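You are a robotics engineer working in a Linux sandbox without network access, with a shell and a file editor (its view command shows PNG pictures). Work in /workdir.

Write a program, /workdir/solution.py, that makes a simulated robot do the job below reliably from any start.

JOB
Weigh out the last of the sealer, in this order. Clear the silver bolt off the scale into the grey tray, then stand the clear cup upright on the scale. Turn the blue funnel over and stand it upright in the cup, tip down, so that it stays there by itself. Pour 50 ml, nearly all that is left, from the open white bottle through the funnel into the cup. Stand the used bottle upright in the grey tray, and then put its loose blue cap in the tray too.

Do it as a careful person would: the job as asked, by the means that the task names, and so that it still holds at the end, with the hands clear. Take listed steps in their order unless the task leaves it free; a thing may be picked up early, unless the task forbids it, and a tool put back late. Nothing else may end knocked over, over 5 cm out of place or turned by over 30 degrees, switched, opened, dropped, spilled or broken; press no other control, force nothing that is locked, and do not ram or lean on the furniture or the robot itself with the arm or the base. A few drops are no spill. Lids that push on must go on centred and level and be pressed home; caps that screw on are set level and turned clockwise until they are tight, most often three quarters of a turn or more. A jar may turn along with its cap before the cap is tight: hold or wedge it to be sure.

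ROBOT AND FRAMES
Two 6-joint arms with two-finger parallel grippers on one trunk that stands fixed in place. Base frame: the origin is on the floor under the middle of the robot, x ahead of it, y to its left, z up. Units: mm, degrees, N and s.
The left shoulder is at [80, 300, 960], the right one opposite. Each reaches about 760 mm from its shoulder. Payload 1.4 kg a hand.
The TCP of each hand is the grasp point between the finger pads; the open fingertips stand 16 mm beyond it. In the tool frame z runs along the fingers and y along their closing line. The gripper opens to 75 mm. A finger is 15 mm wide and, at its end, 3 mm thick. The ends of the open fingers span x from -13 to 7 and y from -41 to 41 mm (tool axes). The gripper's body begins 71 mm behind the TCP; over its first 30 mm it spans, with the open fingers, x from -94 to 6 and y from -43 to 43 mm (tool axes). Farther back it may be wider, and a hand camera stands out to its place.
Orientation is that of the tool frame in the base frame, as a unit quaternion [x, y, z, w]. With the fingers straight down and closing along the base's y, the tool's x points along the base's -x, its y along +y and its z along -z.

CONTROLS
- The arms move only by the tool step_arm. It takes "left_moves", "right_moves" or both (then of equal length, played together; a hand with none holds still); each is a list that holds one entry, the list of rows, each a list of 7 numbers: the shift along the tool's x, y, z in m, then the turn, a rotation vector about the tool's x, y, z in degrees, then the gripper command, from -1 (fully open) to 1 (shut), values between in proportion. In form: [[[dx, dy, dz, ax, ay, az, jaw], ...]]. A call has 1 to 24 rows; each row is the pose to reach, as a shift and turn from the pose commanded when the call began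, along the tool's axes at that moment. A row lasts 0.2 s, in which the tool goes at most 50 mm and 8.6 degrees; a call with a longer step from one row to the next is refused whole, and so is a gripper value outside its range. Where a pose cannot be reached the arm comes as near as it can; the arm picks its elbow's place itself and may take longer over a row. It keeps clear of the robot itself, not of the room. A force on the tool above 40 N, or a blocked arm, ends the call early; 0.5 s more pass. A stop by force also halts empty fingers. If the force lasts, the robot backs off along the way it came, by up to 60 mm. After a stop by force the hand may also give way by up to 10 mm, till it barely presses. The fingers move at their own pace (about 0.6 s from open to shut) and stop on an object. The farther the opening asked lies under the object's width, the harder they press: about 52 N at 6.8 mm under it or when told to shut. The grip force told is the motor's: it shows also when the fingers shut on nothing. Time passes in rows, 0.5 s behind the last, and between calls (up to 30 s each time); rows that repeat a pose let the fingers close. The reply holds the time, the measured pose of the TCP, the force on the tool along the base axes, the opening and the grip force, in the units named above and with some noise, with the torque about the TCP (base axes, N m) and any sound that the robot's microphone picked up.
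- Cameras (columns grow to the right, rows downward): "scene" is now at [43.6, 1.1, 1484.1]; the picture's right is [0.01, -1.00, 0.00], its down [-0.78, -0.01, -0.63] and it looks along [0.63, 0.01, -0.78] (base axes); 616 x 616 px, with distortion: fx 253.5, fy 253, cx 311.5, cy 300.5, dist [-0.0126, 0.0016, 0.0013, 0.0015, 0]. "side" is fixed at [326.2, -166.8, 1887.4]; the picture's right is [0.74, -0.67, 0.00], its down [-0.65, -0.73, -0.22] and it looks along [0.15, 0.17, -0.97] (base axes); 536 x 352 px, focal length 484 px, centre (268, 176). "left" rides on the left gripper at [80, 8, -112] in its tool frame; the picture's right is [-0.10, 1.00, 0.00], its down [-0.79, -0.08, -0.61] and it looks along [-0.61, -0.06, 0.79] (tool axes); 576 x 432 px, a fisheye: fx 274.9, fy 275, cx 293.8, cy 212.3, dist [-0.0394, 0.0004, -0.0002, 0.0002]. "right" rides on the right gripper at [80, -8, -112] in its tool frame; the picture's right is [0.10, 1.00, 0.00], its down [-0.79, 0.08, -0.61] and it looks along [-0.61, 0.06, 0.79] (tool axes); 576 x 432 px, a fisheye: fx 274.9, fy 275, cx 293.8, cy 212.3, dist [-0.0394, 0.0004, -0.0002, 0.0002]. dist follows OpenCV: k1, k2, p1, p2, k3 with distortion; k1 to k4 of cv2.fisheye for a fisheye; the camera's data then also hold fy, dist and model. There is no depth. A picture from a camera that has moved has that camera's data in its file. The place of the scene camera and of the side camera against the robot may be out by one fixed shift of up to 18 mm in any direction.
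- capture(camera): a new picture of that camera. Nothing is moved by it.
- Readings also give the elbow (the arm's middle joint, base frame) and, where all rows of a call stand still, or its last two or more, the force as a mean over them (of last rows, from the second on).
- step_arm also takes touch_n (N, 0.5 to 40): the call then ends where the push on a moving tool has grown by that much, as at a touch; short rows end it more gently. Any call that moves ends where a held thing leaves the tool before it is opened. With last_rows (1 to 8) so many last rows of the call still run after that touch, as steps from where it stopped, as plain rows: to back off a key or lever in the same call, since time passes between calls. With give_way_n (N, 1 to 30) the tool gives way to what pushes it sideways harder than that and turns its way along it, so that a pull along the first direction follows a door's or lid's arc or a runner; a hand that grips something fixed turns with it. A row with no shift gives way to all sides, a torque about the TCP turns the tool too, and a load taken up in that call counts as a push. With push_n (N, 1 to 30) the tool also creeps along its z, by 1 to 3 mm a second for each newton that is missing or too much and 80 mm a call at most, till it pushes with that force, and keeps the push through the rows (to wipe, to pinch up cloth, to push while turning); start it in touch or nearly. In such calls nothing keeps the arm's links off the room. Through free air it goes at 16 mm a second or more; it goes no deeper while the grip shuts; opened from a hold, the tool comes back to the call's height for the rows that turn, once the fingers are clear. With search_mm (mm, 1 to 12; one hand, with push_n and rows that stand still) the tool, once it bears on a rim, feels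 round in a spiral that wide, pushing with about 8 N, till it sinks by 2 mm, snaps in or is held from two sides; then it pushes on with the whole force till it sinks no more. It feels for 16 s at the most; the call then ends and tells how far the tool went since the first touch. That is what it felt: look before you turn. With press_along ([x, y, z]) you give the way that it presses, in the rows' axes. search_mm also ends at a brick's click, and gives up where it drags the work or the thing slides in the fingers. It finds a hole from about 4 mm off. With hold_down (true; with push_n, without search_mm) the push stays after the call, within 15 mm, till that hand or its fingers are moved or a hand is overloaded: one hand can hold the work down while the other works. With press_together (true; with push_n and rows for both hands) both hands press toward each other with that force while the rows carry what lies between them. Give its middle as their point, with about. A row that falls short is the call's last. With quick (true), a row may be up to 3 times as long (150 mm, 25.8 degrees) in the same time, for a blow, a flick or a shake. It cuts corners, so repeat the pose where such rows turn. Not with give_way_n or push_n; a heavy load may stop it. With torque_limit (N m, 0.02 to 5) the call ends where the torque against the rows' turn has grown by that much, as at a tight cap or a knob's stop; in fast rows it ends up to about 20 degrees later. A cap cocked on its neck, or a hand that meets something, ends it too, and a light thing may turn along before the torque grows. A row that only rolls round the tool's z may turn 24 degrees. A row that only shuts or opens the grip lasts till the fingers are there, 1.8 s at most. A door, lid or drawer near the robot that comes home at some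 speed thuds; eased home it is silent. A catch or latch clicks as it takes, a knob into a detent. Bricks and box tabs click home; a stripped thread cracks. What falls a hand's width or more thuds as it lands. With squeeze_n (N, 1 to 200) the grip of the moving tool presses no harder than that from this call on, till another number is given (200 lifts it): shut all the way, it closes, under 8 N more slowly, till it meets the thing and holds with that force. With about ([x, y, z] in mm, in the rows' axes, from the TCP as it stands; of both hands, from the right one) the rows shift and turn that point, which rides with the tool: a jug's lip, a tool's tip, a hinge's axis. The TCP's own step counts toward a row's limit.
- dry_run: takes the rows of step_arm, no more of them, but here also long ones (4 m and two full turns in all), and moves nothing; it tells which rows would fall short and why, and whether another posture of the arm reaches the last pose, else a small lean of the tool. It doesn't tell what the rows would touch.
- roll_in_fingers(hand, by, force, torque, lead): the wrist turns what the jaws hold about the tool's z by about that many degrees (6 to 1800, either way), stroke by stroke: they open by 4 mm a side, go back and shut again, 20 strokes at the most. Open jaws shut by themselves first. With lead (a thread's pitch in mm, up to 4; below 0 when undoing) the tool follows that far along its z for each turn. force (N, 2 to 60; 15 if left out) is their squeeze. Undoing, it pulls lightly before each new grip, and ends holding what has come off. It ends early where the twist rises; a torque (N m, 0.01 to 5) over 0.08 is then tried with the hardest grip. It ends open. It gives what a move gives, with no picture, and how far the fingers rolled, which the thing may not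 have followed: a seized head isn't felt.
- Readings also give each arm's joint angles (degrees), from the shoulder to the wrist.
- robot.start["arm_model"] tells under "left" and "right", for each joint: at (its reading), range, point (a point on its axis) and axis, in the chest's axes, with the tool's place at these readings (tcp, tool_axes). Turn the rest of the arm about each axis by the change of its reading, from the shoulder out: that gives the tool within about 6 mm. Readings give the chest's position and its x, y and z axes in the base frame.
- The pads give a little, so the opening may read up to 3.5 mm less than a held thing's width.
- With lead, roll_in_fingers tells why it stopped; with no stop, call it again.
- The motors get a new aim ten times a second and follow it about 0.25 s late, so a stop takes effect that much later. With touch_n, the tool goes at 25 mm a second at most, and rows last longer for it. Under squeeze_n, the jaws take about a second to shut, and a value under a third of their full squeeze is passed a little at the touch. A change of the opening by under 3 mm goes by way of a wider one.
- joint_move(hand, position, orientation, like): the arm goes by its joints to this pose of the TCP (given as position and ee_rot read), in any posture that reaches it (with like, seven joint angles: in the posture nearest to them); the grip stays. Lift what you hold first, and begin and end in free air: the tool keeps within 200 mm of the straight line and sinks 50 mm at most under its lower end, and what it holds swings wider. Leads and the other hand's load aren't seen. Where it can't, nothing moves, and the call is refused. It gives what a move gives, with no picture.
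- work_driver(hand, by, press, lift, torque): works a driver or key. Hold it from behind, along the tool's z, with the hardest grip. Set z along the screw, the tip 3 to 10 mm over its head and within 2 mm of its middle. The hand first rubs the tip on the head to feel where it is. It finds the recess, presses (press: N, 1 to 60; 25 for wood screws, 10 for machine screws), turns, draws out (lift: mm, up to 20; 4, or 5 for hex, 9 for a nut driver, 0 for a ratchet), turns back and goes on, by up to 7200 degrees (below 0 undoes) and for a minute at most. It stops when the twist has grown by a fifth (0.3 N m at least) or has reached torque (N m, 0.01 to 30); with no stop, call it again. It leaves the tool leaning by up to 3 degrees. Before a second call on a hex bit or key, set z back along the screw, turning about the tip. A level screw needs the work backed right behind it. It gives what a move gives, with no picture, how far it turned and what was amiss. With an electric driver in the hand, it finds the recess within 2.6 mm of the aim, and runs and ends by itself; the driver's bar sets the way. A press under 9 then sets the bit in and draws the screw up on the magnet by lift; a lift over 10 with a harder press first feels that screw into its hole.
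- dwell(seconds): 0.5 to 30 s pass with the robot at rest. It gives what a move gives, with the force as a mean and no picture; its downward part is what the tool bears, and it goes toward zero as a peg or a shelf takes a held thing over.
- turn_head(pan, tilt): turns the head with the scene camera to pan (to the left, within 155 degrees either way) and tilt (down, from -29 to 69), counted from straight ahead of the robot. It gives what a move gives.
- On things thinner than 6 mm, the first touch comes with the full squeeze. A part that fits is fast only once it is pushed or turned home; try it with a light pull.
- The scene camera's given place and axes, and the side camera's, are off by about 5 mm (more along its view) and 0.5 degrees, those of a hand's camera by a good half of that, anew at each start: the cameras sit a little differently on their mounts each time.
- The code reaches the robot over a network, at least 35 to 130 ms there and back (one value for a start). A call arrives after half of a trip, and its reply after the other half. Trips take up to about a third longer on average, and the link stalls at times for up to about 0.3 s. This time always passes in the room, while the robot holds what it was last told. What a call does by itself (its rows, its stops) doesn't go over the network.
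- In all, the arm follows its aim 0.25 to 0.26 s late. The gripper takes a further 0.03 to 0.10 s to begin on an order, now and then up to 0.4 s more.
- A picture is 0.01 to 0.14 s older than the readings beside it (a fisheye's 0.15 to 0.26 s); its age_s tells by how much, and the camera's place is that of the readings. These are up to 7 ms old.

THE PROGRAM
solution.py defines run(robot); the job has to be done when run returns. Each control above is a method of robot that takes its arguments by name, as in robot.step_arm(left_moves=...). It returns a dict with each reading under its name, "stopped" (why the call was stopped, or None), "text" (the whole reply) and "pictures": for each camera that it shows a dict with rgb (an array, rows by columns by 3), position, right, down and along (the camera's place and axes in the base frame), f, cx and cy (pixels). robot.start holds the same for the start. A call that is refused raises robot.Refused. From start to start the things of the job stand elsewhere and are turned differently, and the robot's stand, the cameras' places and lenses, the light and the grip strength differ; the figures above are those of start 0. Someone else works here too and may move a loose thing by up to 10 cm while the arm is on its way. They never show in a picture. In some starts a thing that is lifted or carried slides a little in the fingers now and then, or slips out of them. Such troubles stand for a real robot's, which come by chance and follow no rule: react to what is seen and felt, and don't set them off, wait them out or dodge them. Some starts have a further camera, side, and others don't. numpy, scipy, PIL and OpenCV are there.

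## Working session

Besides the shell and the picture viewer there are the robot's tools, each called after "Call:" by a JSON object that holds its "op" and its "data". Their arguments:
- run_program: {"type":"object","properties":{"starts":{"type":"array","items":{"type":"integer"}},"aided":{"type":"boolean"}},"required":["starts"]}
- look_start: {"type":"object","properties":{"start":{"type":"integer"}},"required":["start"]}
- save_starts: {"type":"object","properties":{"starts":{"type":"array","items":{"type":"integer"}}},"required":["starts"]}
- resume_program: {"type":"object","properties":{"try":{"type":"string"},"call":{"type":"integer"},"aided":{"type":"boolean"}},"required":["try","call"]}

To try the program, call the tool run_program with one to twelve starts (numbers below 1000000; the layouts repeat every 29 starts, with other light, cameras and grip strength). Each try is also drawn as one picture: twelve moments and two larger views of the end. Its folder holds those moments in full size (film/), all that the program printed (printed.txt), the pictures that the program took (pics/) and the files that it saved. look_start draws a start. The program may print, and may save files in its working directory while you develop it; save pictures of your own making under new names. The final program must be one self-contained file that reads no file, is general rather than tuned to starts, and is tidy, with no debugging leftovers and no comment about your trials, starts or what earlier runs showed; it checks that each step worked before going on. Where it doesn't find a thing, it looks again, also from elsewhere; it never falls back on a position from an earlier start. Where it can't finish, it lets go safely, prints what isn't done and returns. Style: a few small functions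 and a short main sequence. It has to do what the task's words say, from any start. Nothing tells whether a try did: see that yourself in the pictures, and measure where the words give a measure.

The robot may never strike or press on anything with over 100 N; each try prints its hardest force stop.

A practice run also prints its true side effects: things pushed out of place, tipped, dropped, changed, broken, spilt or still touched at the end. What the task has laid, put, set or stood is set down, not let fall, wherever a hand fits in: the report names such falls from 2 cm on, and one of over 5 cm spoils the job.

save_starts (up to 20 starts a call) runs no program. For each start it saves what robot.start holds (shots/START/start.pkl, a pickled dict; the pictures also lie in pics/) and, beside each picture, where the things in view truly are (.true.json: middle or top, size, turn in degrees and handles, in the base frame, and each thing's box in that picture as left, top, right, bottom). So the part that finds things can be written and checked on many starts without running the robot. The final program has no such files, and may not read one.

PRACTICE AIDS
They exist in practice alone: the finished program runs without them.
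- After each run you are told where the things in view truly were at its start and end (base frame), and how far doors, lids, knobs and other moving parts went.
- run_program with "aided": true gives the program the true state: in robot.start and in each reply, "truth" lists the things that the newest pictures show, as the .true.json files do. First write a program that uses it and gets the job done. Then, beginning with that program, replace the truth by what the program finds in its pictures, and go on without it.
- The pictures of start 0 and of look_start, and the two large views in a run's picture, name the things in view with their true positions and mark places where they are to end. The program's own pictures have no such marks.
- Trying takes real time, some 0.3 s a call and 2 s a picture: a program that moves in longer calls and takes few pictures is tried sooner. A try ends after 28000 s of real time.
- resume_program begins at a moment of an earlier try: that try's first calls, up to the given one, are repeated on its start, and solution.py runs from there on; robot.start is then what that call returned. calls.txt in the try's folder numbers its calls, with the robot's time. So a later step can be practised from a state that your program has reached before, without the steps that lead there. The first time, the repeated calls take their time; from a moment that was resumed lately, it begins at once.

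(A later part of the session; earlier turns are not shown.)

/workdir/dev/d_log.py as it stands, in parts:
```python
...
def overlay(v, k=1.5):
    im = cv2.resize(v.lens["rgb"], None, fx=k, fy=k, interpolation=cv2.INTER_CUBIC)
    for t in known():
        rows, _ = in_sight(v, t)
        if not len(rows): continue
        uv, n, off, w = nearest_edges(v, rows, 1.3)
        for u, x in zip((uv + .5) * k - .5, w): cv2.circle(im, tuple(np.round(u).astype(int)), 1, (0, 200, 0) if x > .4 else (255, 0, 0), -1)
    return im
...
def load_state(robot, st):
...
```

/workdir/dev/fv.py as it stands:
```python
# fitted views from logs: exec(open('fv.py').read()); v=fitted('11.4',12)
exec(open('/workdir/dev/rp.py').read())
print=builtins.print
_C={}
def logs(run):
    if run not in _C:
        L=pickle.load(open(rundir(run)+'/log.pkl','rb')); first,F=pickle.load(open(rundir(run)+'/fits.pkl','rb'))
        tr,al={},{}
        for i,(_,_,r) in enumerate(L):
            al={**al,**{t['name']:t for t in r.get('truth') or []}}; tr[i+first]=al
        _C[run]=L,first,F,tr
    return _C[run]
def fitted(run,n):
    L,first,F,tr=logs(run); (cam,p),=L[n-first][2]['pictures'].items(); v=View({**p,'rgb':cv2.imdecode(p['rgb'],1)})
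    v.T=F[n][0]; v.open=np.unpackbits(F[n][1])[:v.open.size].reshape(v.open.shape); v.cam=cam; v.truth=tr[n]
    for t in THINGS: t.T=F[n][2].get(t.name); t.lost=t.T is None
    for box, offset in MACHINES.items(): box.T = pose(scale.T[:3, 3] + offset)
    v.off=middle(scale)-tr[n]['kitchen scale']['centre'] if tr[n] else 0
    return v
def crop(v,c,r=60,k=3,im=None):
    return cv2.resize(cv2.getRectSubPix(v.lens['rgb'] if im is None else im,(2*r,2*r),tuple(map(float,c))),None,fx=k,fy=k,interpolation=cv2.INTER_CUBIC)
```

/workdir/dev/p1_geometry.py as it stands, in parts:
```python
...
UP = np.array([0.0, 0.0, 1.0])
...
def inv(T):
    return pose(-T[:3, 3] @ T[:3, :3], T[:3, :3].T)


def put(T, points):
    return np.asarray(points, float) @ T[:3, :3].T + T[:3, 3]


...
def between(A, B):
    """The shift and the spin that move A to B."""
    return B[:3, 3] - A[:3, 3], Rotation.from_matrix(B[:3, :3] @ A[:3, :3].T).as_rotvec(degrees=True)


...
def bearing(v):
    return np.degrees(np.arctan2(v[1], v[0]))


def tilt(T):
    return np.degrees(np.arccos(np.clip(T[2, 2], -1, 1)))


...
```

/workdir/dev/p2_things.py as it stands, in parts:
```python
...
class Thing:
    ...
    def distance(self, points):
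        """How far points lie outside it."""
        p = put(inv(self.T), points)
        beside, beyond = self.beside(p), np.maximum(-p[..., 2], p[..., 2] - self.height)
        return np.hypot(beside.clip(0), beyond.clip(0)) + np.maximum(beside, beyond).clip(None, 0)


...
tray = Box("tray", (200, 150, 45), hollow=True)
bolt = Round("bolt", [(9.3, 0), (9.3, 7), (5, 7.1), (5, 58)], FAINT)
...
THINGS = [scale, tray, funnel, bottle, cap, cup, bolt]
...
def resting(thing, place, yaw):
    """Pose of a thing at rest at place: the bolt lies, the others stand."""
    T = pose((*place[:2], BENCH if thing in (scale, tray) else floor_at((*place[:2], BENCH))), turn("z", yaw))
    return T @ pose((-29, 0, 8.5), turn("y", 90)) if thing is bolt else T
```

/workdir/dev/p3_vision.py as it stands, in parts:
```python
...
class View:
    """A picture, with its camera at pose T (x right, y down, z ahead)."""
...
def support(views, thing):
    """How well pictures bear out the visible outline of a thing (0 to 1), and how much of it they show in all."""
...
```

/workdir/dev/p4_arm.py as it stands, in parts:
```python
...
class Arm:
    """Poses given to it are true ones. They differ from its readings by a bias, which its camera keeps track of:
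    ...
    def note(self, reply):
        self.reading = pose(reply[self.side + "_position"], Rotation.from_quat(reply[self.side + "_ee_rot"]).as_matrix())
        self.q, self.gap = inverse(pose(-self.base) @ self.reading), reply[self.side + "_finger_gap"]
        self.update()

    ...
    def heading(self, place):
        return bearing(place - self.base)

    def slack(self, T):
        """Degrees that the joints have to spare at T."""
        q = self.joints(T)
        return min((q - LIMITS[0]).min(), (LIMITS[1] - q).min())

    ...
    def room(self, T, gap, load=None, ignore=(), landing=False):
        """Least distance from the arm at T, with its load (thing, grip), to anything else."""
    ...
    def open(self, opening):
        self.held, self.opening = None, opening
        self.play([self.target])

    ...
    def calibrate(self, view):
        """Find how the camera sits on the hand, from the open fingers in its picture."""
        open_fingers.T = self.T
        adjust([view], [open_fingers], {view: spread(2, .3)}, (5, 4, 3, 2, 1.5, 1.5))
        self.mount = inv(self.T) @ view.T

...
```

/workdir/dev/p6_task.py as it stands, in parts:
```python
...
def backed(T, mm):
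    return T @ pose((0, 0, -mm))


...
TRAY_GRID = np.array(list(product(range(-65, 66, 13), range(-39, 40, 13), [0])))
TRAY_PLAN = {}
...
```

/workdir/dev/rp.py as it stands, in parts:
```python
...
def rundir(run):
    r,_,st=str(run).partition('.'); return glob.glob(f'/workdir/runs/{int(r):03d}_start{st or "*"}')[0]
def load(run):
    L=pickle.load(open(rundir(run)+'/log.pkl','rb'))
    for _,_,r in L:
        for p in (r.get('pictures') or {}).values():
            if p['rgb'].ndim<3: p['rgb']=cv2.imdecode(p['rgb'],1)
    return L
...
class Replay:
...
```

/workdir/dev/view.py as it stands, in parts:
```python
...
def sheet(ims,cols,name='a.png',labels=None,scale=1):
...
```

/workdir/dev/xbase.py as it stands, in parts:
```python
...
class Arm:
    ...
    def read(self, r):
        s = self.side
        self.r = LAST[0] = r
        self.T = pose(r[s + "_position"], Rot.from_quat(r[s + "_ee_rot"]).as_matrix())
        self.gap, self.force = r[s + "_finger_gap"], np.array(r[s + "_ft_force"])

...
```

```bash
cd /workdir/dev; cat > y2.py <<'E'
exec(open('fv.py').read())
for run in sys.argv[1:]:
    b=load_state(None,pickle.load(open(rundir(run)+'/state_stow_bottle.pkl','rb'))); arm=b.right
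    print(run,'bolt',put(inv(tray.T)@bolt.T,[UP*0,UP*58])[:,:2].tolist(),{t.name:p for t,p in TRAY_PLAN.items()},'grip',tilt(arm.grip)-90,arm.grip[:3,3])
    out=[]
    for p in TRAY_GRID:
        place=put(tray.T,p); heading=bearing((resting(bottle,place,0)@arm.grip)[:3,2]); o=[]
        for swing in range(-75,76,15):
            P=resting(bottle,place,arm.heading(place)+swing-heading); T=P@arm.grip
            o.append((min(arm.room(T,75,(bottle,arm.grip),landing=True),arm.slack(T),arm.room(backed(T,55),75,ignore=[bottle]),arm.room(backed(T,30),75,ignore=[bottle])),p[:2],swing,tray.distance(put(P,bottle.skin)).min(),bolt.distance(put(P,bottle.skin)).min(),arm.room(T,75,ignore=[bottle])))
        out.append(max(o,key=lambda x:x[0]))
    for o in sorted(out,key=lambda x:-x[0])[:5]: print(*[np.round(x) for x in o])
E
python3 y2.py 12.26 12.12
```

```text
12.26 bolt [[10.950800147933819, -51.937453652807676], [-7.884796218491861, 2.918907049676875]] {'bottle': array([-21.2, 210.1, 233.3]), 'cap': array([-52. ,   0. ,   2.5])} grip 29.78864051294761 [ 2.4  1.2 74.1]
12.0 [-52 -13] 45 12.0 14.0 32.0
12.0 [-52   0] -60 12.0 12.0 21.0
12.0 [-52  13] 0 12.0 13.0 26.0
11.0 [-52 -26] -15 11.0 17.0 18.0
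11.0 [-52  26] 0 11.0 18.0 19.0
12.12 bolt [[-18.829182439352707, -41.223985060822315], [-28.10018718202887, 16.030259070606718]] {'bottle': array([193.1, -99.5, 221.7]), 'cap': array([26. , 26. ,  2.5])} grip 31.966562689934463 [ 6.7  1.5 73.2]
23.0 [ 39 -13] -30 24.0 25.0 29.0
23.0 [39  0] -45 24.0 29.0 27.0
23.0 [39 13] -45 24.0 31.0 34.0
19.0 [26 13] -45 25.0 19.0 38.0
17.0 [26  0] -45 37.0 17.0 26.0
```

```bash
cd /workdir/dev; cat > y3.py <<'E'
exec(open('fv.py').read())
ims=[];lab=[]
for d in sorted(glob.glob('/workdir/runs/01[012]_start*')):
    L=pickle.load(open(d+'/log.pkl','rb'))[:9]; o=[]
    for _,_,r in L:
        for p in (r.get('pictures') or {}).values():
            if p['rgb'].ndim<3: p['rgb']=cv2.imdecode(p['rgb'],1)
    for side,n in (('left',6),('right',8)):
        arm=Arm(Replay(L),side); arm.note(L[n-1][2]); v=View(L[n][2]['pictures'][side]); v.T=arm.T@arm.mount; m=arm.mount
        arm.calibrate(v); f=support([v],open_fingers)[0]; o.append('%s %s %.2f'%(*between(m,arm.mount),f))
        if f<.7 or 'start60' in d:
            THINGS.append(open_fingers); ims.append(overlay(v,2)[330:620,330:800]); THINGS.pop(); lab.append(d[-11:]+side)
    print(d[-11:],*o)
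sheet(ims[:6],3,labels=lab)
E
OMP_NUM_THREADS=1 python3 y3.py
```

```text
010_start33 [-2.9 -1.   3.3] [ 0.1  0.  -0. ] 0.67 [-0.8  1.  -0.3] [-0.  -0.  -0.1] 0.52
010_start34 [ 1.1 -0.5 -2.8] [-0.1 -0.   0.1] 0.64 [-1.8 -0.7  0.3] [-0.  -0.1  0. ] 0.58
010_start35 [-2.2  1.  -1.1] [-0.1 -0.1 -0. ] 0.62 [ 3.   1.7 -2.7] [-0.1  0.  -0.1] 0.49
010_start37 [-1.7  1.7 -0.3] [-0.2 -0.1  0. ] 0.62 [-1.5  0.3 -0.4] [-0.  -0.1 -0. ] 0.53
010_start38 [ 2.8 -2.6 -3.7] [0.1 0.  0.1] 0.67 [-1.  -0.4  0.1] [ 0. -0.  0.] 0.51
010_start39 [ 1.3  1.1 -0.5] [-0.1  0.  -0. ] 0.71 [-2.1 -1.9  0.7] [ 0.1 -0.   0.1] 0.60
010_start40 [ 1.9  3.  -2.3] [-0.2 -0.  -0.1] 0.61 [-0.6  3.2  0.4] [-0.2 -0.  -0.1] 0.59
010_start41 [-1.6 -2.2 -2.7] [ 0.1 -0.1  0.1] 0.62 [-1.3  2.6 -4. ] [-0.2 -0.2 -0.1] 0.53
010_start42 [-1.9 -1.2 -2.5] [-0.  -0.1  0.1] 0.68 [-1.6 -2.8  1. ] [0.1 0.  0.2] 0.39
010_start43 [ 1.6  3.7 -0.1] [-0.2  0.  -0.1] 0.65 [-1.3 -2.6 -0.8] [ 0.  -0.1  0.2] 0.42
010_start44 [-3.7 -2.5  1.7] [ 0.  -0.1  0.2] 0.63 [ 1.2 -0.3  0.6] [0.  0.1 0. ] 0.42
010_start45 [ 2.1  0.1 -1.3] [-0.  0.  0.] 0.72 [-0.7 -2.9  1. ] [0.1 0.  0.2] 0.58
/011_start0 [ 0.9  0.3 -0.6] [-0.  0.  0.] 0.73 [4.  1.6 0.2] [-0.   0.1 -0.1] 0.63
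/011_start1 [-0.2  1.4  0.2] [-0.   0.  -0.1] 0.67 [-0.7 -0.3  1.5] [0. 0. 0.] 0.61
011_start18 [1.2 0.  2.1] [-0.   0.1  0. ] 0.74 [ 1.7  2.5 -0.2] [-0.2  0.1 -0.1] 0.67
/011_start2 [-0.1 -0.3  0.6] [ 0.  0. -0.] 0.73 [-5.3  0.4  0.5] [-0.1 -0.2  0. ] 0.76
011_start26 [-0.5  2.2 -2.8] [-0.  -0.1 -0.1] 0.64 [-1.8  0.6  2.3] [ 0.1  0.  -0.1] 0.62
/011_start4 [ 1.6 -1.2 -1.2] [-0.1  0.   0.1] 0.64 [-0.2  2.1 -1.3] [-0.1 -0.  -0.1] 0.50
/011_start7 [-2.1  2.3  0.1] [-0.1 -0.1 -0.1] 0.72 [-2.3  1.5 -0.9] [-0.1 -0.1 -0. ] 0.60
/011_start9 [-1.6  0.  -0. ] [-0.1 -0.   0.1] 0.72 [-1.9  0.8  1.3] [ 0. -0. -0.] 0.48
012_start10 [-2.8 -1.5  0.6] [-0.  -0.1  0.1] 0.69 [ 4.1  0.3 -1.9] [-0.1  0.1 -0. ] 0.48
012_start12 [-0.8  0.5 -0.1] [-0.1 -0.   0. ] 0.73 [ 0.7  2.2 -1.7] [-0.1 -0.  -0.1] 0.59
012_start15 [ 0.5 -0.9 -1.6] [ 0.  -0.1  0.1] 0.66 [-1.  -1.3 -0.4] [-0.  -0.   0.1] 0.50
012_start21 [-2.1 -1.3  0.9] [ 0.  -0.   0.1] 0.66 [-2.1 -0.9  1.9] [ 0.1 -0.   0. ] 0.62
012_start26 [-0.5  2.2 -2.8] [-0.  -0.1 -0.1] 0.62 [-1.9  0.7  2.3] [ 0.1  0.  -0.1] 0.63
/012_start3 [ 2.5 -2.  -1.7] [0.  0.  0.1] 0.70 [-4.5 -2.2 -0. ] [ 0.1 -0.1  0.1] 0.70
/012_start4 [ 1.6 -1.2 -1.2] [-0.1  0.   0.1] 0.63 [-0.2  2.1 -1.1] [-0.1 -0.  -0.1] 0.50
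012_start47 [-1.8  0.5  0.9] [-0.1 -0.  -0. ] 0.75 [-2.8 -0.8 -1.2] [ 0.1 -0.1 -0. ] 0.67
/012_start5 [-1.  -0.9  0.6] [ 0. -0.  0.] 0.70 [-0.4 -2.2  0.1] [0.  0.  0.1] 0.53
/012_start6 [ 2.   1.6 -0.2] [-0.1  0.1 -0. ] 0.62 [-2.  -1.4  2.7] [0.1 0.  0. ] 0.53
012_start60 [-3.8  2.1  0.6] [ 0.  -0.1 -0.2] 0.76 [-2.1  0.3  3.5] [0.  0.1 0. ] 0.73
/012_start7 [-2.2  2.3  0.1] [-0.1 -0.1 -0.1] 0.72 [-2.3  1.5 -0.9] [-0.1 -0.1 -0. ] 0.55
```

```bash
cd /workdir/dev; ls; wc -l p*.py; cat p1_geometry.py p2_things.py
```

```text
Ts4.pkl
a.png
b1.py
b2.py
bb.py
bd.py
bs
build.py
bv1.py
bz.py
c1.py
c2.py
c3.py
c4.py
d_log.py
ds
dsl.py
e1.py
e2.py
e3.pkl
e3.py
ed.py
ev.py
f1.py
fo.py
fv.py
geo.py
j1.py
j2.py
j3.py
j4.py
k1.py
k2.py
kin.py
m2.py
m3.py
m4.py
masks.pkl
mkb.py
mkds.py
mock.py
o1
o2
old1
old2
ov.py
p1_geometry.py
p2_things.py
p3_vision.py
p4_arm.py
p5_look.py
p6_task.py
patches.pkl
pr.py
pv.py
pz.py
q.py
r1.py
r2.py
r3.py
r4.py
r5.py
r6.py
r7.py
r8.py
rect6.pkl
rp.py
s1.py
s2.py
s3.py
s4.py
t1.py
t2.py
t3.py
tr.py
tx.py
v0.py
view.py
views.pkl
w1.py
w2.py
w3.py
w4.py
w5.py
w6.py
w7.py
w8.py
w9.py
x1.py
x_body.py
x_collect.py
x_pour.py
x_spill.py
xbase.py
y1.py
y2.py
y3.py
  128 p1_geometry.py
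  151 p2_things.py
  262 p3_vision.py
  202 p4_arm.py
  176 p5_look.py
  393 p6_task.py
   15 pr.py
   11 pv.py
   12 pz.py
 1350 total
"""Weigh out 50 ml of sealer: clear the scale, set up cup and funnel, pour, tidy up.

Things are found by fitting their outlines to the edges in the pictures. Poses are 4 x 4 matrices; units are mm and
degrees.
"""
from collections import namedtuple
from contextlib import suppress
from functools import lru_cache
from itertools import product

import cv2
import numpy as np
from scipy.linalg import block_diag
from scipy.spatial import cKDTree
from scipy.spatial.transform import Rotation

BENCH = 800.0
UP = np.array([0.0, 0.0, 1.0])


class Trouble(Exception):
    """A step could not be done."""


# ---------------------------------------------------------------- poses and arm geometry

def turn(axis, degrees):
    c, s = np.cos(np.radians(degrees)), np.sin(np.radians(degrees))
    return np.array({"x": [[1, 0, 0], [0, c, -s], [0, s, c]], "y": [[c, 0, s], [0, 1, 0], [-s, 0, c]],
                     "z": [[c, -s, 0], [s, c, 0], [0, 0, 1]]}[axis])


def pose(place=(0, 0, 0), axes=np.eye(3)):
    T = np.eye(4)
    T[:3, :3], T[:3, 3] = axes, place
    return T


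def inv(T):
    return pose(-T[:3, 3] @ T[:3, :3], T[:3, :3].T)


def put(T, points):
    return np.asarray(points, float) @ T[:3, :3].T + T[:3, 3]


def moved(T, shift, spin=(0, 0, 0)):
    """T shifted, and turned about its own origin, along the base axes."""
    return pose(T[:3, 3] + shift, Rotation.from_rotvec(spin, degrees=True).as_matrix() @ T[:3, :3])


def between(A, B):
    """The shift and the spin that move A to B."""
    return B[:3, 3] - A[:3, 3], Rotation.from_matrix(B[:3, :3] @ A[:3, :3].T).as_rotvec(degrees=True)


def spread(mm, degrees):
    """Covariance of a pose that is uncertain by so much along and about the base axes."""
    return np.diag(np.r_[np.ones(3) * mm, np.ones(3) * degrees].clip(1e-3) ** 2)


def square(reach, step):
    """Level shifts on a grid."""
    return np.array(list(product(*[np.arange(-reach, reach + .1, step)] * 2, [0])))


def size(v):
    return np.linalg.norm(v, axis=-1)


def bearing(v):
    return np.degrees(np.arctan2(v[1], v[0]))


def tilt(T):
    return np.degrees(np.arccos(np.clip(T[2, 2], -1, 1)))


def aim(heading, pitch, roll=0.0):
    """Tool axes with the fingers toward heading and pitch degrees below level."""
    return turn("z", heading) @ turn("y", 90 + pitch) @ turn("z", roll)


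UPPER_ARM, FOREARM, ELBOW_BEND, WRIST = 264.0, 252.3, 13.76, 74.0
WRIST_TO_TCP = np.array([44.0, 0.0, 166.5])
LIMITS = np.array([[-140, -88, 24, -88, -88, -118], [140, 118, 175, 88, 88, 118]])
FRICTION = np.array([.25, .65, .42, .4, .35, .33])  # degrees by which a joint trails its command


def forward(q):
    """Tool pose, wrist and elbow of an arm at joint angles q, from its shoulder."""
    swing = turn("z", q[0])
    elbow = swing @ ([20, 0, 0] + UPPER_ARM * turn("y", q[1]) @ UP)
    wrist = elbow + FOREARM * swing @ turn("y", q[1] + q[2] - ELBOW_BEND) @ UP
    link = swing @ turn("y", q[1] + q[2] + q[3])
    axes = link @ turn("x", q[4]) @ turn("z", q[5])
    return pose(wrist + WRIST * link @ UP + axes @ WRIST_TO_TCP, axes), wrist, elbow


def inverse(T):
    """Joint angles for tool pose T; the elbow comes out just past its limit where T is too far off."""
    w = put(T, -WRIST_TO_TCP)
    M = turn("z", -bearing(w)) @ T[:3, :3]
    pitch = (np.arctan2(M[0, 2], M[2, 2]) + 1) % (2 * np.pi) - 1
    out, up = size(w[:2]) - 20 - WRIST * np.sin(pitch), w[2] - WRIST * np.cos(pitch)
    bend = np.arccos(np.clip((out ** 2 + up ** 2 - UPPER_ARM ** 2 - FOREARM ** 2) / (2 * UPPER_ARM * FOREARM), -1, .985))
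    lean = np.arctan2(out, up) - np.arctan2(FOREARM * np.sin(bend), UPPER_ARM + FOREARM * np.cos(bend))
    q = np.degrees([0, lean, bend, pitch - lean - bend, -np.arcsin(M[1, 2].clip(-1, 1)), np.arctan2(M[1, 0], M[1, 1])])
    return q + [bearing(w), 0, ELBOW_BEND, -ELBOW_BEND, 0, 0]


def loft(*sections):
    """Points on a solid that runs through rectangles (z, x from, x to, y from, y to)."""
    cuts = np.vstack([np.linspace(a, b, int(abs(a[0] - b[0]) / 17) + 2) for a, b in zip(sections, sections[1:])])
    return np.array([(x, y, z) for z, x0, x1, y0, y1 in cuts for x in np.linspace(x0, x1, int((x1 - x0) / 25) + 2)
                     for y in np.linspace(y0, y1, int((y1 - y0) / 25) + 2)])


FINGER = loft((15, -10, 7, 0, 3), (-15, -32, 7, 0, 6), (-50, -62, 7, 2, 24), (-68, -78, 7, 2, 24))
HAND_BODY = [loft((-66, -94, 7, -45, 45), (-101, -94, 7, -45, 45)), loft((-101, -76, -12, -32, 32), (-200, -76, -12, -32, 32)),
             loft((-112, -12, 70, -12, 12), (-128, -12, 70, -12, 12)), loft((-104, 70, 100, -18, 18), (-134, 70, 100, -18, 18))]


def hand_parts(gap):
    """Two fingers, gripper body, wrist, camera stalk and camera, as points in the tool frame."""
    finger = FINGER + [0, gap / 2, 0]
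    return [finger, finger * [1, -1, 1]] + HAND_BODY


# ---------------------------------------------------------------- shapes of the things

# Kinds of edge: weights of the steps in brightness and in blueness toward the inside; 1 if either sign will do.
BLUE, NOT_BLUE, DARK, FAINT, ANY = (-.03, .15, 0), (.03, -.15, 0), (-.3, 0, 0), (-.8, 0, 0), (.4, 0, 1)


def edge(corners, kind, step=4.0):
    """Rows of point, direction and kind along a line through corners that has the inside on its left."""
    corners = np.asarray(corners, float)
    run = np.r_[0, np.cumsum(size(np.diff(corners, axis=0)))]
    at = np.linspace(0, run[-1], int(run[-1] / step) + 2)
    at = (at[1:] + at[:-1]) / 2
    here, ahead = (np.array([np.interp(s, run, c) for c in corners.T]).T for s in (at, at + .01))
    return np.c_[here, (ahead - here) * 100, np.tile(kind, (len(at), 1))]


def ring(radius, height, kind, middle=(0, 0)):
    a = np.linspace(0, 2 * np.pi, 73)
    return edge(np.c_[middle[0] + radius * np.cos(a), middle[1] + radius * np.sin(a), height + 0 * a], kind)


def frame(width, length, radius, height, kind, middle=(0, 0)):
    corners = [(middle[0] + sx * (width / 2 - radius) + radius * np.cos(a),
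                middle[1] + sy * (length / 2 - radius) + radius * np.sin(a), height)
               for k, (sx, sy) in enumerate([(1, 1), (-1, 1), (-1, -1), (1, -1)])
               for a in np.radians(90 * k + np.linspace(0, 90, 7))]
    return edge(corners + corners[:1], kind, 7.0)


def facing(rows, eye):
    """How far eye lies on the outer side of each piece of a level edge."""
    return np.cross(eye - rows[:, :3], rows[:, 3:6])[:, 2]


class Thing:
    """A thing at pose T, with its origin under its middle and its z upward when it stands."""

    def __init__(self, name, height, marks):
        self.name, self.height, self.marks = name, height, list(marks)
        self.T, self.lost = None, True

    def outline(self, eye, T):
        """The edges that it would show at T to a camera at eye."""
        rows = np.vstack(self.marks + self.silhouette(put(inv(T), eye)))
        return np.c_[put(T, rows[:, :3]), rows[:, 3:6] @ T[:3, :3].T, rows[:, 6:]]

    def distance(self, points):
        """How far points lie outside it."""
        p = put(inv(self.T), points)
        beside, beyond = self.beside(p), np.maximum(-p[..., 2], p[..., 2] - self.height)
        return np.hypot(beside.clip(0), beyond.clip(0)) + np.maximum(beside, beyond).clip(None, 0)


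class Box(Thing):
    def __init__(self, name, extent, marks=(), hollow=False):
        super().__init__(name, extent[2], marks)
        self.half, self.hollow = np.array(extent[:2]) / 2, hollow

    def beside(self, p):
        d = (abs(p[..., :2]) - self.half).max(-1)
        return abs(d + 2) - 2 if self.hollow else d

    def silhouette(self, eye):
        if not self.hollow:
            return []
        foot, rim, brim = (frame(*(2 * self.half - inset), 8, z, kind)
                           for inset, z, kind in ((1, 0, DARK), (0, self.height, DARK), (2, self.height, ANY)))
        return [foot[facing(foot, eye) > 0], rim[facing(rim, eye) < 0], brim[facing(brim, eye) > 60]]


class Round(Thing):
    """A solid of revolution with a profile of (radius, height); bands are rings seen on its near side only."""

    def __init__(self, name, profile, kind, marks=(), bands=()):
        super().__init__(name, profile[-1][1], marks)
        self.profile = np.array([(0, 0), *profile, (0, self.height)], float)
        self.kind, self.bands = kind, bands
        self.rings = [ring(r, h, kind) for r, h in profile]
        self.skin = np.vstack([ring(self.radius(h), h, kind)[::3, :3] for h in np.linspace(0, self.height, 9)])

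    def radius(self, height):
        return np.interp(height, self.profile[1:-1, 1], self.profile[1:-1, 0])

    def beside(self, p):
        return size(p[..., :2]) - self.radius(p[..., 2])

    def silhouette(self, eye):
        rows = [b[facing(b, eye) > .2 * size(eye[:2])] for b in self.bands]
        (r, h), (dr, dh) = self.profile[:-1].T, np.diff(self.profile, axis=0).T
        level = dh * r + dr * (eye[2] - h)
        for i, rim in enumerate(self.rings):
            toward = rim[:, :2] @ eye[:2] / r[i + 1]
            below, above = dh[i] * toward > level[i], dh[i + 1] * toward > level[i + 1]
            if dr[i] * dh[i + 1] > dh[i] * dr[i + 1]:
                rows += [rim[above & ~below], rim[below & ~above] * np.repeat([1, -1, 1], 3)]
            if abs(level[i]) < dh[i] * size(eye[:2]):
                for sign in (1, -1):
                    a = np.arctan2(eye[1], eye[0]) + sign * np.arccos(level[i] / (dh[i] * size(eye[:2])))
                    rows.append(edge([(s * np.cos(a), s * np.sin(a), z) for s, z in self.profile[i:i + 2][::sign]], self.kind))
        return rows


DISPLAY, BUTTON, LOGO = (0, -85.6), (55, -86), frame(42, 7, 1, 18, ANY, (0, 92))
TAB = [(58, -10.5, 1), (72, -10.5, 1), (77, -5.5, 1), (77, 5.5, 1), (72, 10.5, 1), (58, 10.5, 1)]
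scale = Box("scale", (170, 220, 18), [frame(169, 219, 20, 18, ANY), frame(60, 23.5, 1, 18, ANY, DISPLAY), ring(9, 20, DARK, BUTTON)])
digits = Box("digits", (0, 0, 0), [frame(50, 19, 1, 18, ANY, DISPLAY)])
button = Round("button", [(9, 0), (9, 21)], DARK)
tray = Box("tray", (200, 150, 45), hollow=True)
bolt = Round("bolt", [(9.3, 0), (9.3, 7), (5, 7.1), (5, 58)], FAINT)
cup = Round("cup", [(25.5, 0), (33.8, 70)], FAINT)
cap = Round("cap", [(16.7, 0), (16.7, 16)], BLUE)
funnel = Round("funnel", [(57.3, 0), (57.3, 6.2), (8.2, 71), (5.2, 125)], BLUE, [edge(TAB, (*BLUE[:2], 1), 3.0)])
bottle = Round("bottle", [(30, 0), (33, 4), (33, 117), (14.5, 146), (14, 168)], ANY, [ring(12.3, 168, DARK)],
               [ring(33.2, 82.8, BLUE), ring(33.2, 95.9, NOT_BLUE), ring(16.5, 147.5, BLUE), ring(15, 152, NOT_BLUE)])

THINGS = [scale, tray, funnel, bottle, cap, cup, bolt]
# Space to keep out of, for the machines along the back of the bench, with its place from the scale.
MACHINES = {Box("spindle", (400, 1600, 140)): (365, 0, 0), Box("clamp", (400, 40, 135)): (295, -347, 0),
            Box("mould", (400, 600, 260)): (390, -420, 0)}
FINGER_EDGE = np.array([(8, 54.7, -41.6), (8, 43.5, -14.6), (8, 38.8, 12.8), (8, 37.5, 12.8), (-6.5, 37.5, 14.6),
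                        (-30, 38, -14.6), (-50.5, 39.3, -39.6)])
open_fingers = Box("fingers", (0, 0, 0), [edge(FINGER_EDGE, DARK, 2), edge(FINGER_EDGE[::-1] * [1, -1, 1], DARK, 2)])


def known():
    return [thing for thing in THINGS if thing.T is not None]


def middle(thing):
    return put(thing.T, UP * thing.height / 2)


def on_top(box, place, margin=0):
    return (abs(put(inv(box.T), place)[:2]) < box.half - margin).all()


def rests(thing, box):
    """Whether a thing is on the scale, or in the tray."""
    return isinstance(thing, Round) and on_top(box, middle(thing)) and put(thing.T, thing.skin)[:, 2].min() < BENCH + 30


def floor_at(place):
    """Height of what a thing at place would rest on."""
    return BENCH + max([0] + [z for box, z in ((scale, 18), (tray, 2.5)) if box.T is not None and on_top(box, place)])


def resting(thing, place, yaw):
    """Pose of a thing at rest at place: the bolt lies, the others stand."""
    T = pose((*place[:2], BENCH if thing in (scale, tray) else floor_at((*place[:2], BENCH))), turn("z", yaw))
    return T @ pose((-29, 0, 8.5), turn("y", 90)) if thing is bolt else T
```

```bash
cd /workdir/dev; cat p3_vision.py
```

```text
# ---------------------------------------------------------------- fitting outlines to pictures

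class View:
    """A picture, with its camera at pose T (x right, y down, z ahead)."""

    def __init__(self, picture):
        self.lens, self.rgb = picture, picture["rgb"].astype(np.float32)
        axes = Rotation.from_matrix(np.array([picture["right"], picture["down"], picture["along"]]).T)
        self.T = pose(picture["position"], axes.as_matrix())
        red, green, blue = np.moveaxis(self.rgb * 200 / np.percentile(self.rgb[::4, ::4], 85, axis=(0, 1)).clip(1), 2, 0)
        self.tones = np.dstack([(red + green + blue) / 3, blue - red]).astype(np.float32)
        self.sharp, self.soft = (np.dstack(np.gradient(cv2.GaussianBlur(self.tones, (0, 0), s), axis=(1, 0))) * k
                                 for s, k in ((.9, 1), (1.8, 1.6)))
        v, u = np.indices(self.rgb.shape[:2])
        self.open = np.pad(np.hypot(u - picture["cx"], v - picture["cy"])[3:-3, 3:-3] < 289, 3).astype(np.uint8)
        self.glare = cv2.erode((self.rgb.min(2) > 245).astype(np.uint8), np.ones((5, 5)))

    def pixels(self, points, T=None):
        c = self.lens
        x, y, z = np.moveaxis(put(inv(self.T if T is None else T), points), -1, 0)
        if c["model"] == "fisheye":
            r = np.hypot(x, y) + 1e-9
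            angle = np.arctan2(r, z)
            k = angle * np.polyval([*c["dist"][::-1], 1], np.minimum(angle ** 2, 3)) / r
            x, y = x * k, y * k
        else:
            k1, k2, p1, p2, _ = c["dist"]
            x, y = (x / z.clip(1)).clip(-3, 3), (y / z.clip(1)).clip(-3, 3)
            r = x * x + y * y
            k = 1 + k1 * r + k2 * r * r + 2 * p1 * y + 2 * p2 * x
            x, y = x * k + p2 * r, y * k + p1 * r
        return np.stack([c["cx"] + c["f"] * x, c["cy"] + c["fy"] * y], -1) - .5

    def cover(self, image, points):
        """Blank the part of an image that a convex solid covers."""
        if (put(inv(self.T), points)[:, 2] > -30).all():
            hull = cv2.convexHull(self.pixels(points).round().astype(np.int32))
            cv2.fillConvexPoly(image, hull, 0)
            cv2.polylines(image, [hull], True, 0, 5)

    def trace(self, rows):
        """Pixels of outline rows and their normals toward the inside."""
        uv = self.pixels(rows[:, :3])
        du, dv = (self.pixels(rows[:, :3] + rows[:, 3:6]) - uv).T
        return uv, np.c_[dv, -du] / (np.hypot(du, dv)[:, None] + 1e-9)

    def edges(self, slopes, uv, normals, rows):
        """At pixels uv (any number for each row): the step across the outline, and how well it fits (-1 to 1)."""
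        g = sample(slopes, uv)
        gu, gv = g[..., 0] * rows[:, 6] + g[..., 1] * rows[:, 7], g[..., 2] * rows[:, 6] + g[..., 3] * rows[:, 7]
        across, along = gu * normals[:, 0] + gv * normals[:, 1], gu * normals[:, 1] - gv * normals[:, 0]
        across = np.where(rows[:, 8] > 0, abs(across), across)
        return across, (across.clip(0) ** 2 - along ** 2 * (.5 + rows[:, 8] / 2)) / (gu ** 2 + gv ** 2 + 1) * sample(self.open, uv)


def sample(image, uv):
    return cv2.remap(image, uv.astype(np.float32), None, cv2.INTER_LINEAR)


def in_sight(view, thing):
    """The rows of a thing's outline that are in the picture and hidden by nothing, and their share of all."""
    rows = thing.outline(view.T[:3, 3], thing.T)
    uv = view.pixels(rows[None, :, :3])
    seen = (sample(view.open, uv) > sample(view.glare, uv) * (thing is cup))[0]
    back = view.T[:3, 3] - rows[:, :3]
    far = size(back)
    for other in set(known()) - {bolt} - ({thing} & {tray, cup}):
        nearest = ((middle(other) - rows[:, :3]) * back).sum(1) / far
        along = (nearest + np.linspace(-100, 100, 67 if other is tray else 23)[:, None]).clip(8, far)
        seen &= other.distance(rows[:, :3] + (along / far)[..., None] * back).min(0) > (-3 if other is thing else 0)
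    return rows[seen], seen.mean()


def nearest_edges(view, rows, reach):
    """For each row: its pixel, its normal, how far along that the likeliest edge lies, and that edge's weight."""
    uv, normals = view.trace(rows)
    s = np.arange(-np.ceil(2.5 * reach), np.ceil(2.5 * reach) + .1, .5)
    step, fit = view.edges(view.sharp, uv + s[:, None, None] * normals, normals, rows)
    peaks = (step[1:-1] > step[:-2]) & (step[1:-1] >= step[2:])
    weight = peaks * fit[1:-1].clip(0) * np.exp(-.5 * (s[1:-1, None] / reach) ** 2)
    k, i = (weight * step[1:-1].clip(0) ** .2).argmax(0), np.arange(len(rows))
    a, b, c = step[(k - 1).clip(0), i], step[k + 1, i], step[(k + 3).clip(0, len(s) - 1), i]
    return uv, normals, s[k + 1] + .5 * np.clip((a - c) / np.minimum(a - 2 * b + c, -1e-6), -1, 1), weight[k, i]


def adjust(views, things, free, reaches=(4, 3, 2, 2, 1.5, 1, 1), expected=()):
    """Move the views and things in free, each with its covariance, till the outlines lie on edges.

    Returns the covariance that each is left with.
    """
    expected = {**{x: x.T for x in free}, **dict(expected)}
    stiff = block_diag(*map(np.linalg.inv, free.values()))
    for reach in reaches:
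        A, b = stiff.copy(), stiff @ np.concatenate([np.r_[between(x.T, expected[x])] for x in free])
        for view, thing in product(views, things):
            rows, _ = in_sight(view, thing)
            if not len(rows):
                continue
            uv, normals, off, weight = nearest_edges(view, rows, reach)
            push = np.stack([((view.pixels(rows[:, :3] + .1 * e) - uv) * normals).sum(1) * 10 for e in np.eye(3)], 1)
            J = np.hstack([((x is thing) - (x is view)) * np.c_[push, np.radians(np.cross(rows[:, :3] - x.T[:3, 3], push))]
                           for x in free])
            weight *= size(np.diff(uv, axis=0, append=uv[:1])).clip(0, 4) / (16 * reach ** 2)
            A += J.T * weight @ J
            b += J.T * weight @ off
        for x, change in zip(free, np.linalg.solve(A, b).reshape(-1, 2, 3)):
            x.T = moved(x.T, *change)
    return {x: np.linalg.inv(A)[6 * k:6 * k + 6, 6 * k:6 * k + 6] for k, x in enumerate(free)}


def align(view, things, doubt):
    """Find the pose of a camera, known up to the covariance doubt, by trying many and closing in on the best."""
    rows = np.vstack([in_sight(view, thing)[0] for thing in things])
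    if len(rows) < 30:
        return
    worth, rows, guess = len(rows) / 4, rows[::len(rows) // 150 + 1], view.T
    uv, normals = view.trace(rows)
    root, chance = np.linalg.cholesky(doubt).T, np.random.default_rng(0)
    flow = np.array([view.pixels(rows[:, :3], moved(guess, *change.reshape(2, 3) / 4)) - uv for change in root]) * 4
    kept = np.zeros((100, 6))
    for scatter, each in ((1.4, int(np.clip(flow.var() * 5, 20, 300))), (.4, 40), (.15, 20), (.06, 10)):
        tried = (kept + scatter * chance.normal(size=(each, 100, 6))).reshape(-1, 6)
        fit = view.edges(view.soft, uv + np.tensordot(tried, flow, 1), normals, rows)[1].mean(1)
        kept = tried[np.argsort((tried ** 2).sum(1) / 2 - worth * fit)[:100]]
    view.T = moved(guess, *(kept[0] @ root).reshape(2, 3))
    adjust([view], things, {view: doubt}, (4, 3, 2, 1.5), {view: guess})


def support(views, thing):
    """How well pictures bear out the visible outline of a thing (0 to 1), and how much of it they show in all."""
    fit = shown = 1e-9
    for view in views:
        rows, share = in_sight(view, thing)
        if share:
            fit, shown = fit + share * nearest_edges(view, rows, 1.3)[3].mean(), shown + share
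    return fit / shown, shown


def scan(view, thing, poses, shifts):
    """The likeliest few poses of a thing among poses with shifts."""
    found = []
    for T in poses:
        rows = thing.outline(view.T[:3, 3], T)
        rows = rows[::len(rows) // 60 + 1]
        fit = view.edges(view.soft, view.pixels(rows[:, :3] + shifts[:, None]), view.trace(rows)[1], rows)[1].mean(1)
        found.append((fit.max(), moved(T, shifts[fit.argmax()])))
    return [T for _, T in sorted(found, key=lambda x: -x[0])[:5]]


SLIDING = spread((10, 10, 0), (0, 0, 15))


def best_fit(views, thing, poses, doubt=SLIDING):
    """Fit a thing from each of poses, leave it at the best, and tell how well that is borne out."""
    tried = []
    for thing.T in poses:
        adjust(views, [thing], {thing: doubt}, (4, 3, 2, 1.5, 1))
        fit, shown = support(views, thing)
        tried.append((fit * min(shown / .5, 1), thing.T))
    fit, thing.T = max(tried, key=lambda x: x[0])
    return fit


# ---------------------------------------------------------------- the bolt, too shiny to have a clear outline

def detail(view):
    """A map of the picture: up to 1 where it has fine detail, down to -1 where it is calm, 0 at the other things."""
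    tone = 200 * np.log(view.tones[..., 0] + 60)
    fine = cv2.GaussianBlur(abs(cv2.GaussianBlur(tone, (0, 0), .7) - cv2.GaussianBlur(tone, (0, 0), 1.8)), (0, 0), 1.3)
    grain = 3 * np.percentile(fine[view.open > 0], 35) + .6
    image = ((fine ** 2 - grain ** 2) / (fine ** 2 + grain ** 2) * view.open).astype(np.float32)
    for thing in set(known()) - {bolt}:
        if isinstance(thing, Round):
            solids = [np.vstack([thing.skin] + [rows[:, :3] for rows in thing.marks])]
        else:
            foot, top = (frame(*2 * thing.half, 14, z, ANY) for z in (0, thing.height))
            rows = np.vstack([top, foot[facing(foot, put(inv(thing.T), view.T[:3, 3])) > 0]])
            solids = [[row[:3] - 4 * row[3:6], row[:3] + 4 * row[3:6]] for row in rows]
            solids += [rows[:, :3] for rows in (*scale.marks[1:], LOGO) if thing is scale]
        for solid in solids:
            view.cover(image, put(thing.T, solid))
    return image


def bolt_probes(view, T):
    """Points on the outline of the bolt at T, and around it and its mirror image: nine along each side and each end."""
    ray, axis = view.T[:3, 3] - put(T, UP * 29), T[:3, 2]
    pixel, ray = size(ray) / view.lens["f"], ray / size(ray)
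    broadside, end_on = size(np.cross(ray, axis)), abs(ray @ axis)
    side = np.cross(ray, axis) / broadside
    rim = [(z * axis, way, np.interp((z - 7) * broadside, (4 * end_on, 9 * end_on + 3), (9, 5)))
           for way in (side, -side) for z in np.linspace(3, 56, 9)]
    rim += [(z * axis + w * radius * side, sign * np.cross(side, ray), radius * end_on * np.sqrt(1 - w * w))
            for z, sign, radius in ((57, 1, 4), (0, -1, 8.5)) for w in np.linspace(-.8, .8, 9)]
    return T[:3, 3] + [point + (radius + beyond * pixel) * way + UP * sunk * min(way[2], 0)
                       for beyond, sunk in ((-1, 0), (6, 12)) for point, way, radius in rim]


def fit_bolt(views, places):
    """Leave the bolt at its likeliest pose near any of places, and tell how clearly the best picture shows it."""
    images = [detail(view) for view in views]

    def likeliest(place, yaw, shifts):
        T, fits = resting(bolt, place, yaw), []
        for view, image in zip(views, images):
            on, around = sample(image, view.pixels(bolt_probes(view, T) + shifts[:, None])).reshape(-1, 2, 4, 9).swapaxes(0, 1)
            contrast = (on - around - .3 * abs(on + around)).mean(2)
            fits.append(contrast @ (.12, .12, .08, .08) + .1 * contrast[:, :2].min(1))
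        middles = put(T, UP * 29) + shifts
        total = np.dot([250 / size(view.T[:3, 3] - T[:3, 3]) for view in views], fits)
        total += 0 if bolt.lost else .08 * np.exp(-(size(middles - middle(bolt)) / 15) ** 2)
        total -= np.any([box.distance(middles) < 25 for box in MACHINES], 0)
        return total.max(), middles[total.argmax()], yaw, np.max(fits, 0)[total.argmax()]

    rough = sorted((likeliest(place, yaw, square(24, 4)) for place in places for yaw in range(0, 180, 15)), key=lambda x: -x[0])
    _, place, yaw, fit = max((likeliest(place, yaw + end + by, square(6, 1)) for _, place, yaw, _ in rough[:3]
                              for end in (0, 180) for by in range(-9, 10, 3)), key=lambda x: x[0])
    bolt.T = resting(bolt, place, yaw)
    return fit


# ---------------------------------------------------------------- reading the scale

# The digits and the g of the scale's display, each as one stroke through points xy of a 10 by 10 grid.
SIGNS = ["40 11 13 05 28 39 59 88 96 93 81 50 30", "10 90 50 59 49 17", "17 18 49 59 88 87 85 22 00 90",
         "17 18 39 69 98 74 45 84 92 81 60 40 11 02", "70 89 79 03 02 92", "99 29 05 35 75 94 91 50 30 11 01",
         "88 69 49 28 17 03 21 40 60 81 93 94 65 35 13", "09 99 54 30",
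         "45 16 18 39 69 88 96 55 24 02 11 40 60 91 93 84 55", "11 30 50 81 94 96 88 69 39 28 06 15 24 64 85",
         "11 20 70 91 93 99 59 29 18 06 14 33 63 95"]


def strokes(image):
    """An image with its shading and glare evened out."""
    fine = image - cv2.GaussianBlur(image, (0, 0), 6)
    return fine / np.sqrt(cv2.GaussianBlur(fine ** 2, (0, 0), 18) + .02 * fine.var() + 1e-9)


@lru_cache(None)
def display_image(grams, blur):
    """What the display shows for a weight, at 3 pixels to the mm."""
    number = [(int(digit), 12.1 * k, 0) for k, digit in enumerate(str(grams))]
    image = np.zeros((252, 648), np.float32)
    for sign, x, y in number + [(10, 12.1 * len(number) + 6.4, -4.2)]:
        stroke = np.array([list(point) for point in SIGNS[sign].split()], float) * (.94, 1.49) + (x, y)
        stroke = (stroke - (6.05 * len(number) + 7.4, 4.6)) * (.93 if grams > 99 else 1)
        cv2.polylines(image, [(stroke * (12, -12) + (324, 126)).round().astype(np.int32)], False, -1, 28)
    return strokes(cv2.GaussianBlur(cv2.resize(image, None, None, .25, .25, cv2.INTER_AREA), (0, 0), blur))


def read_display(view):
    """The weight that the scale shows in a picture, or None where that is not legible."""
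    digits.T = scale.T
    if in_sight(view, digits)[1] < 1:
        return None
    y, x = np.mgrid[14:-14:-1 / 3, -31:31:1 / 3]
    uv = view.pixels(put(scale.T, np.dstack([x, y, 0 * x]) + (*DISPLAY, scale.height)))
    patch = strokes(cv2.remap(view.tones[..., 0], uv.astype(np.float32), None, cv2.INTER_CUBIC))
    *_, (rival, _), (fit, grams) = sorted((max(cv2.matchTemplate(patch, display_image(grams, blur), cv2.TM_CCOEFF_NORMED).max()
                                               for blur in (2.2, 3.2, 4.5)), grams) for grams in range(130))
    print("read", grams, round(float(fit), 3), round(float(fit - rival), 3))
    return grams if fit > max(.74, rival + .008) else None
```

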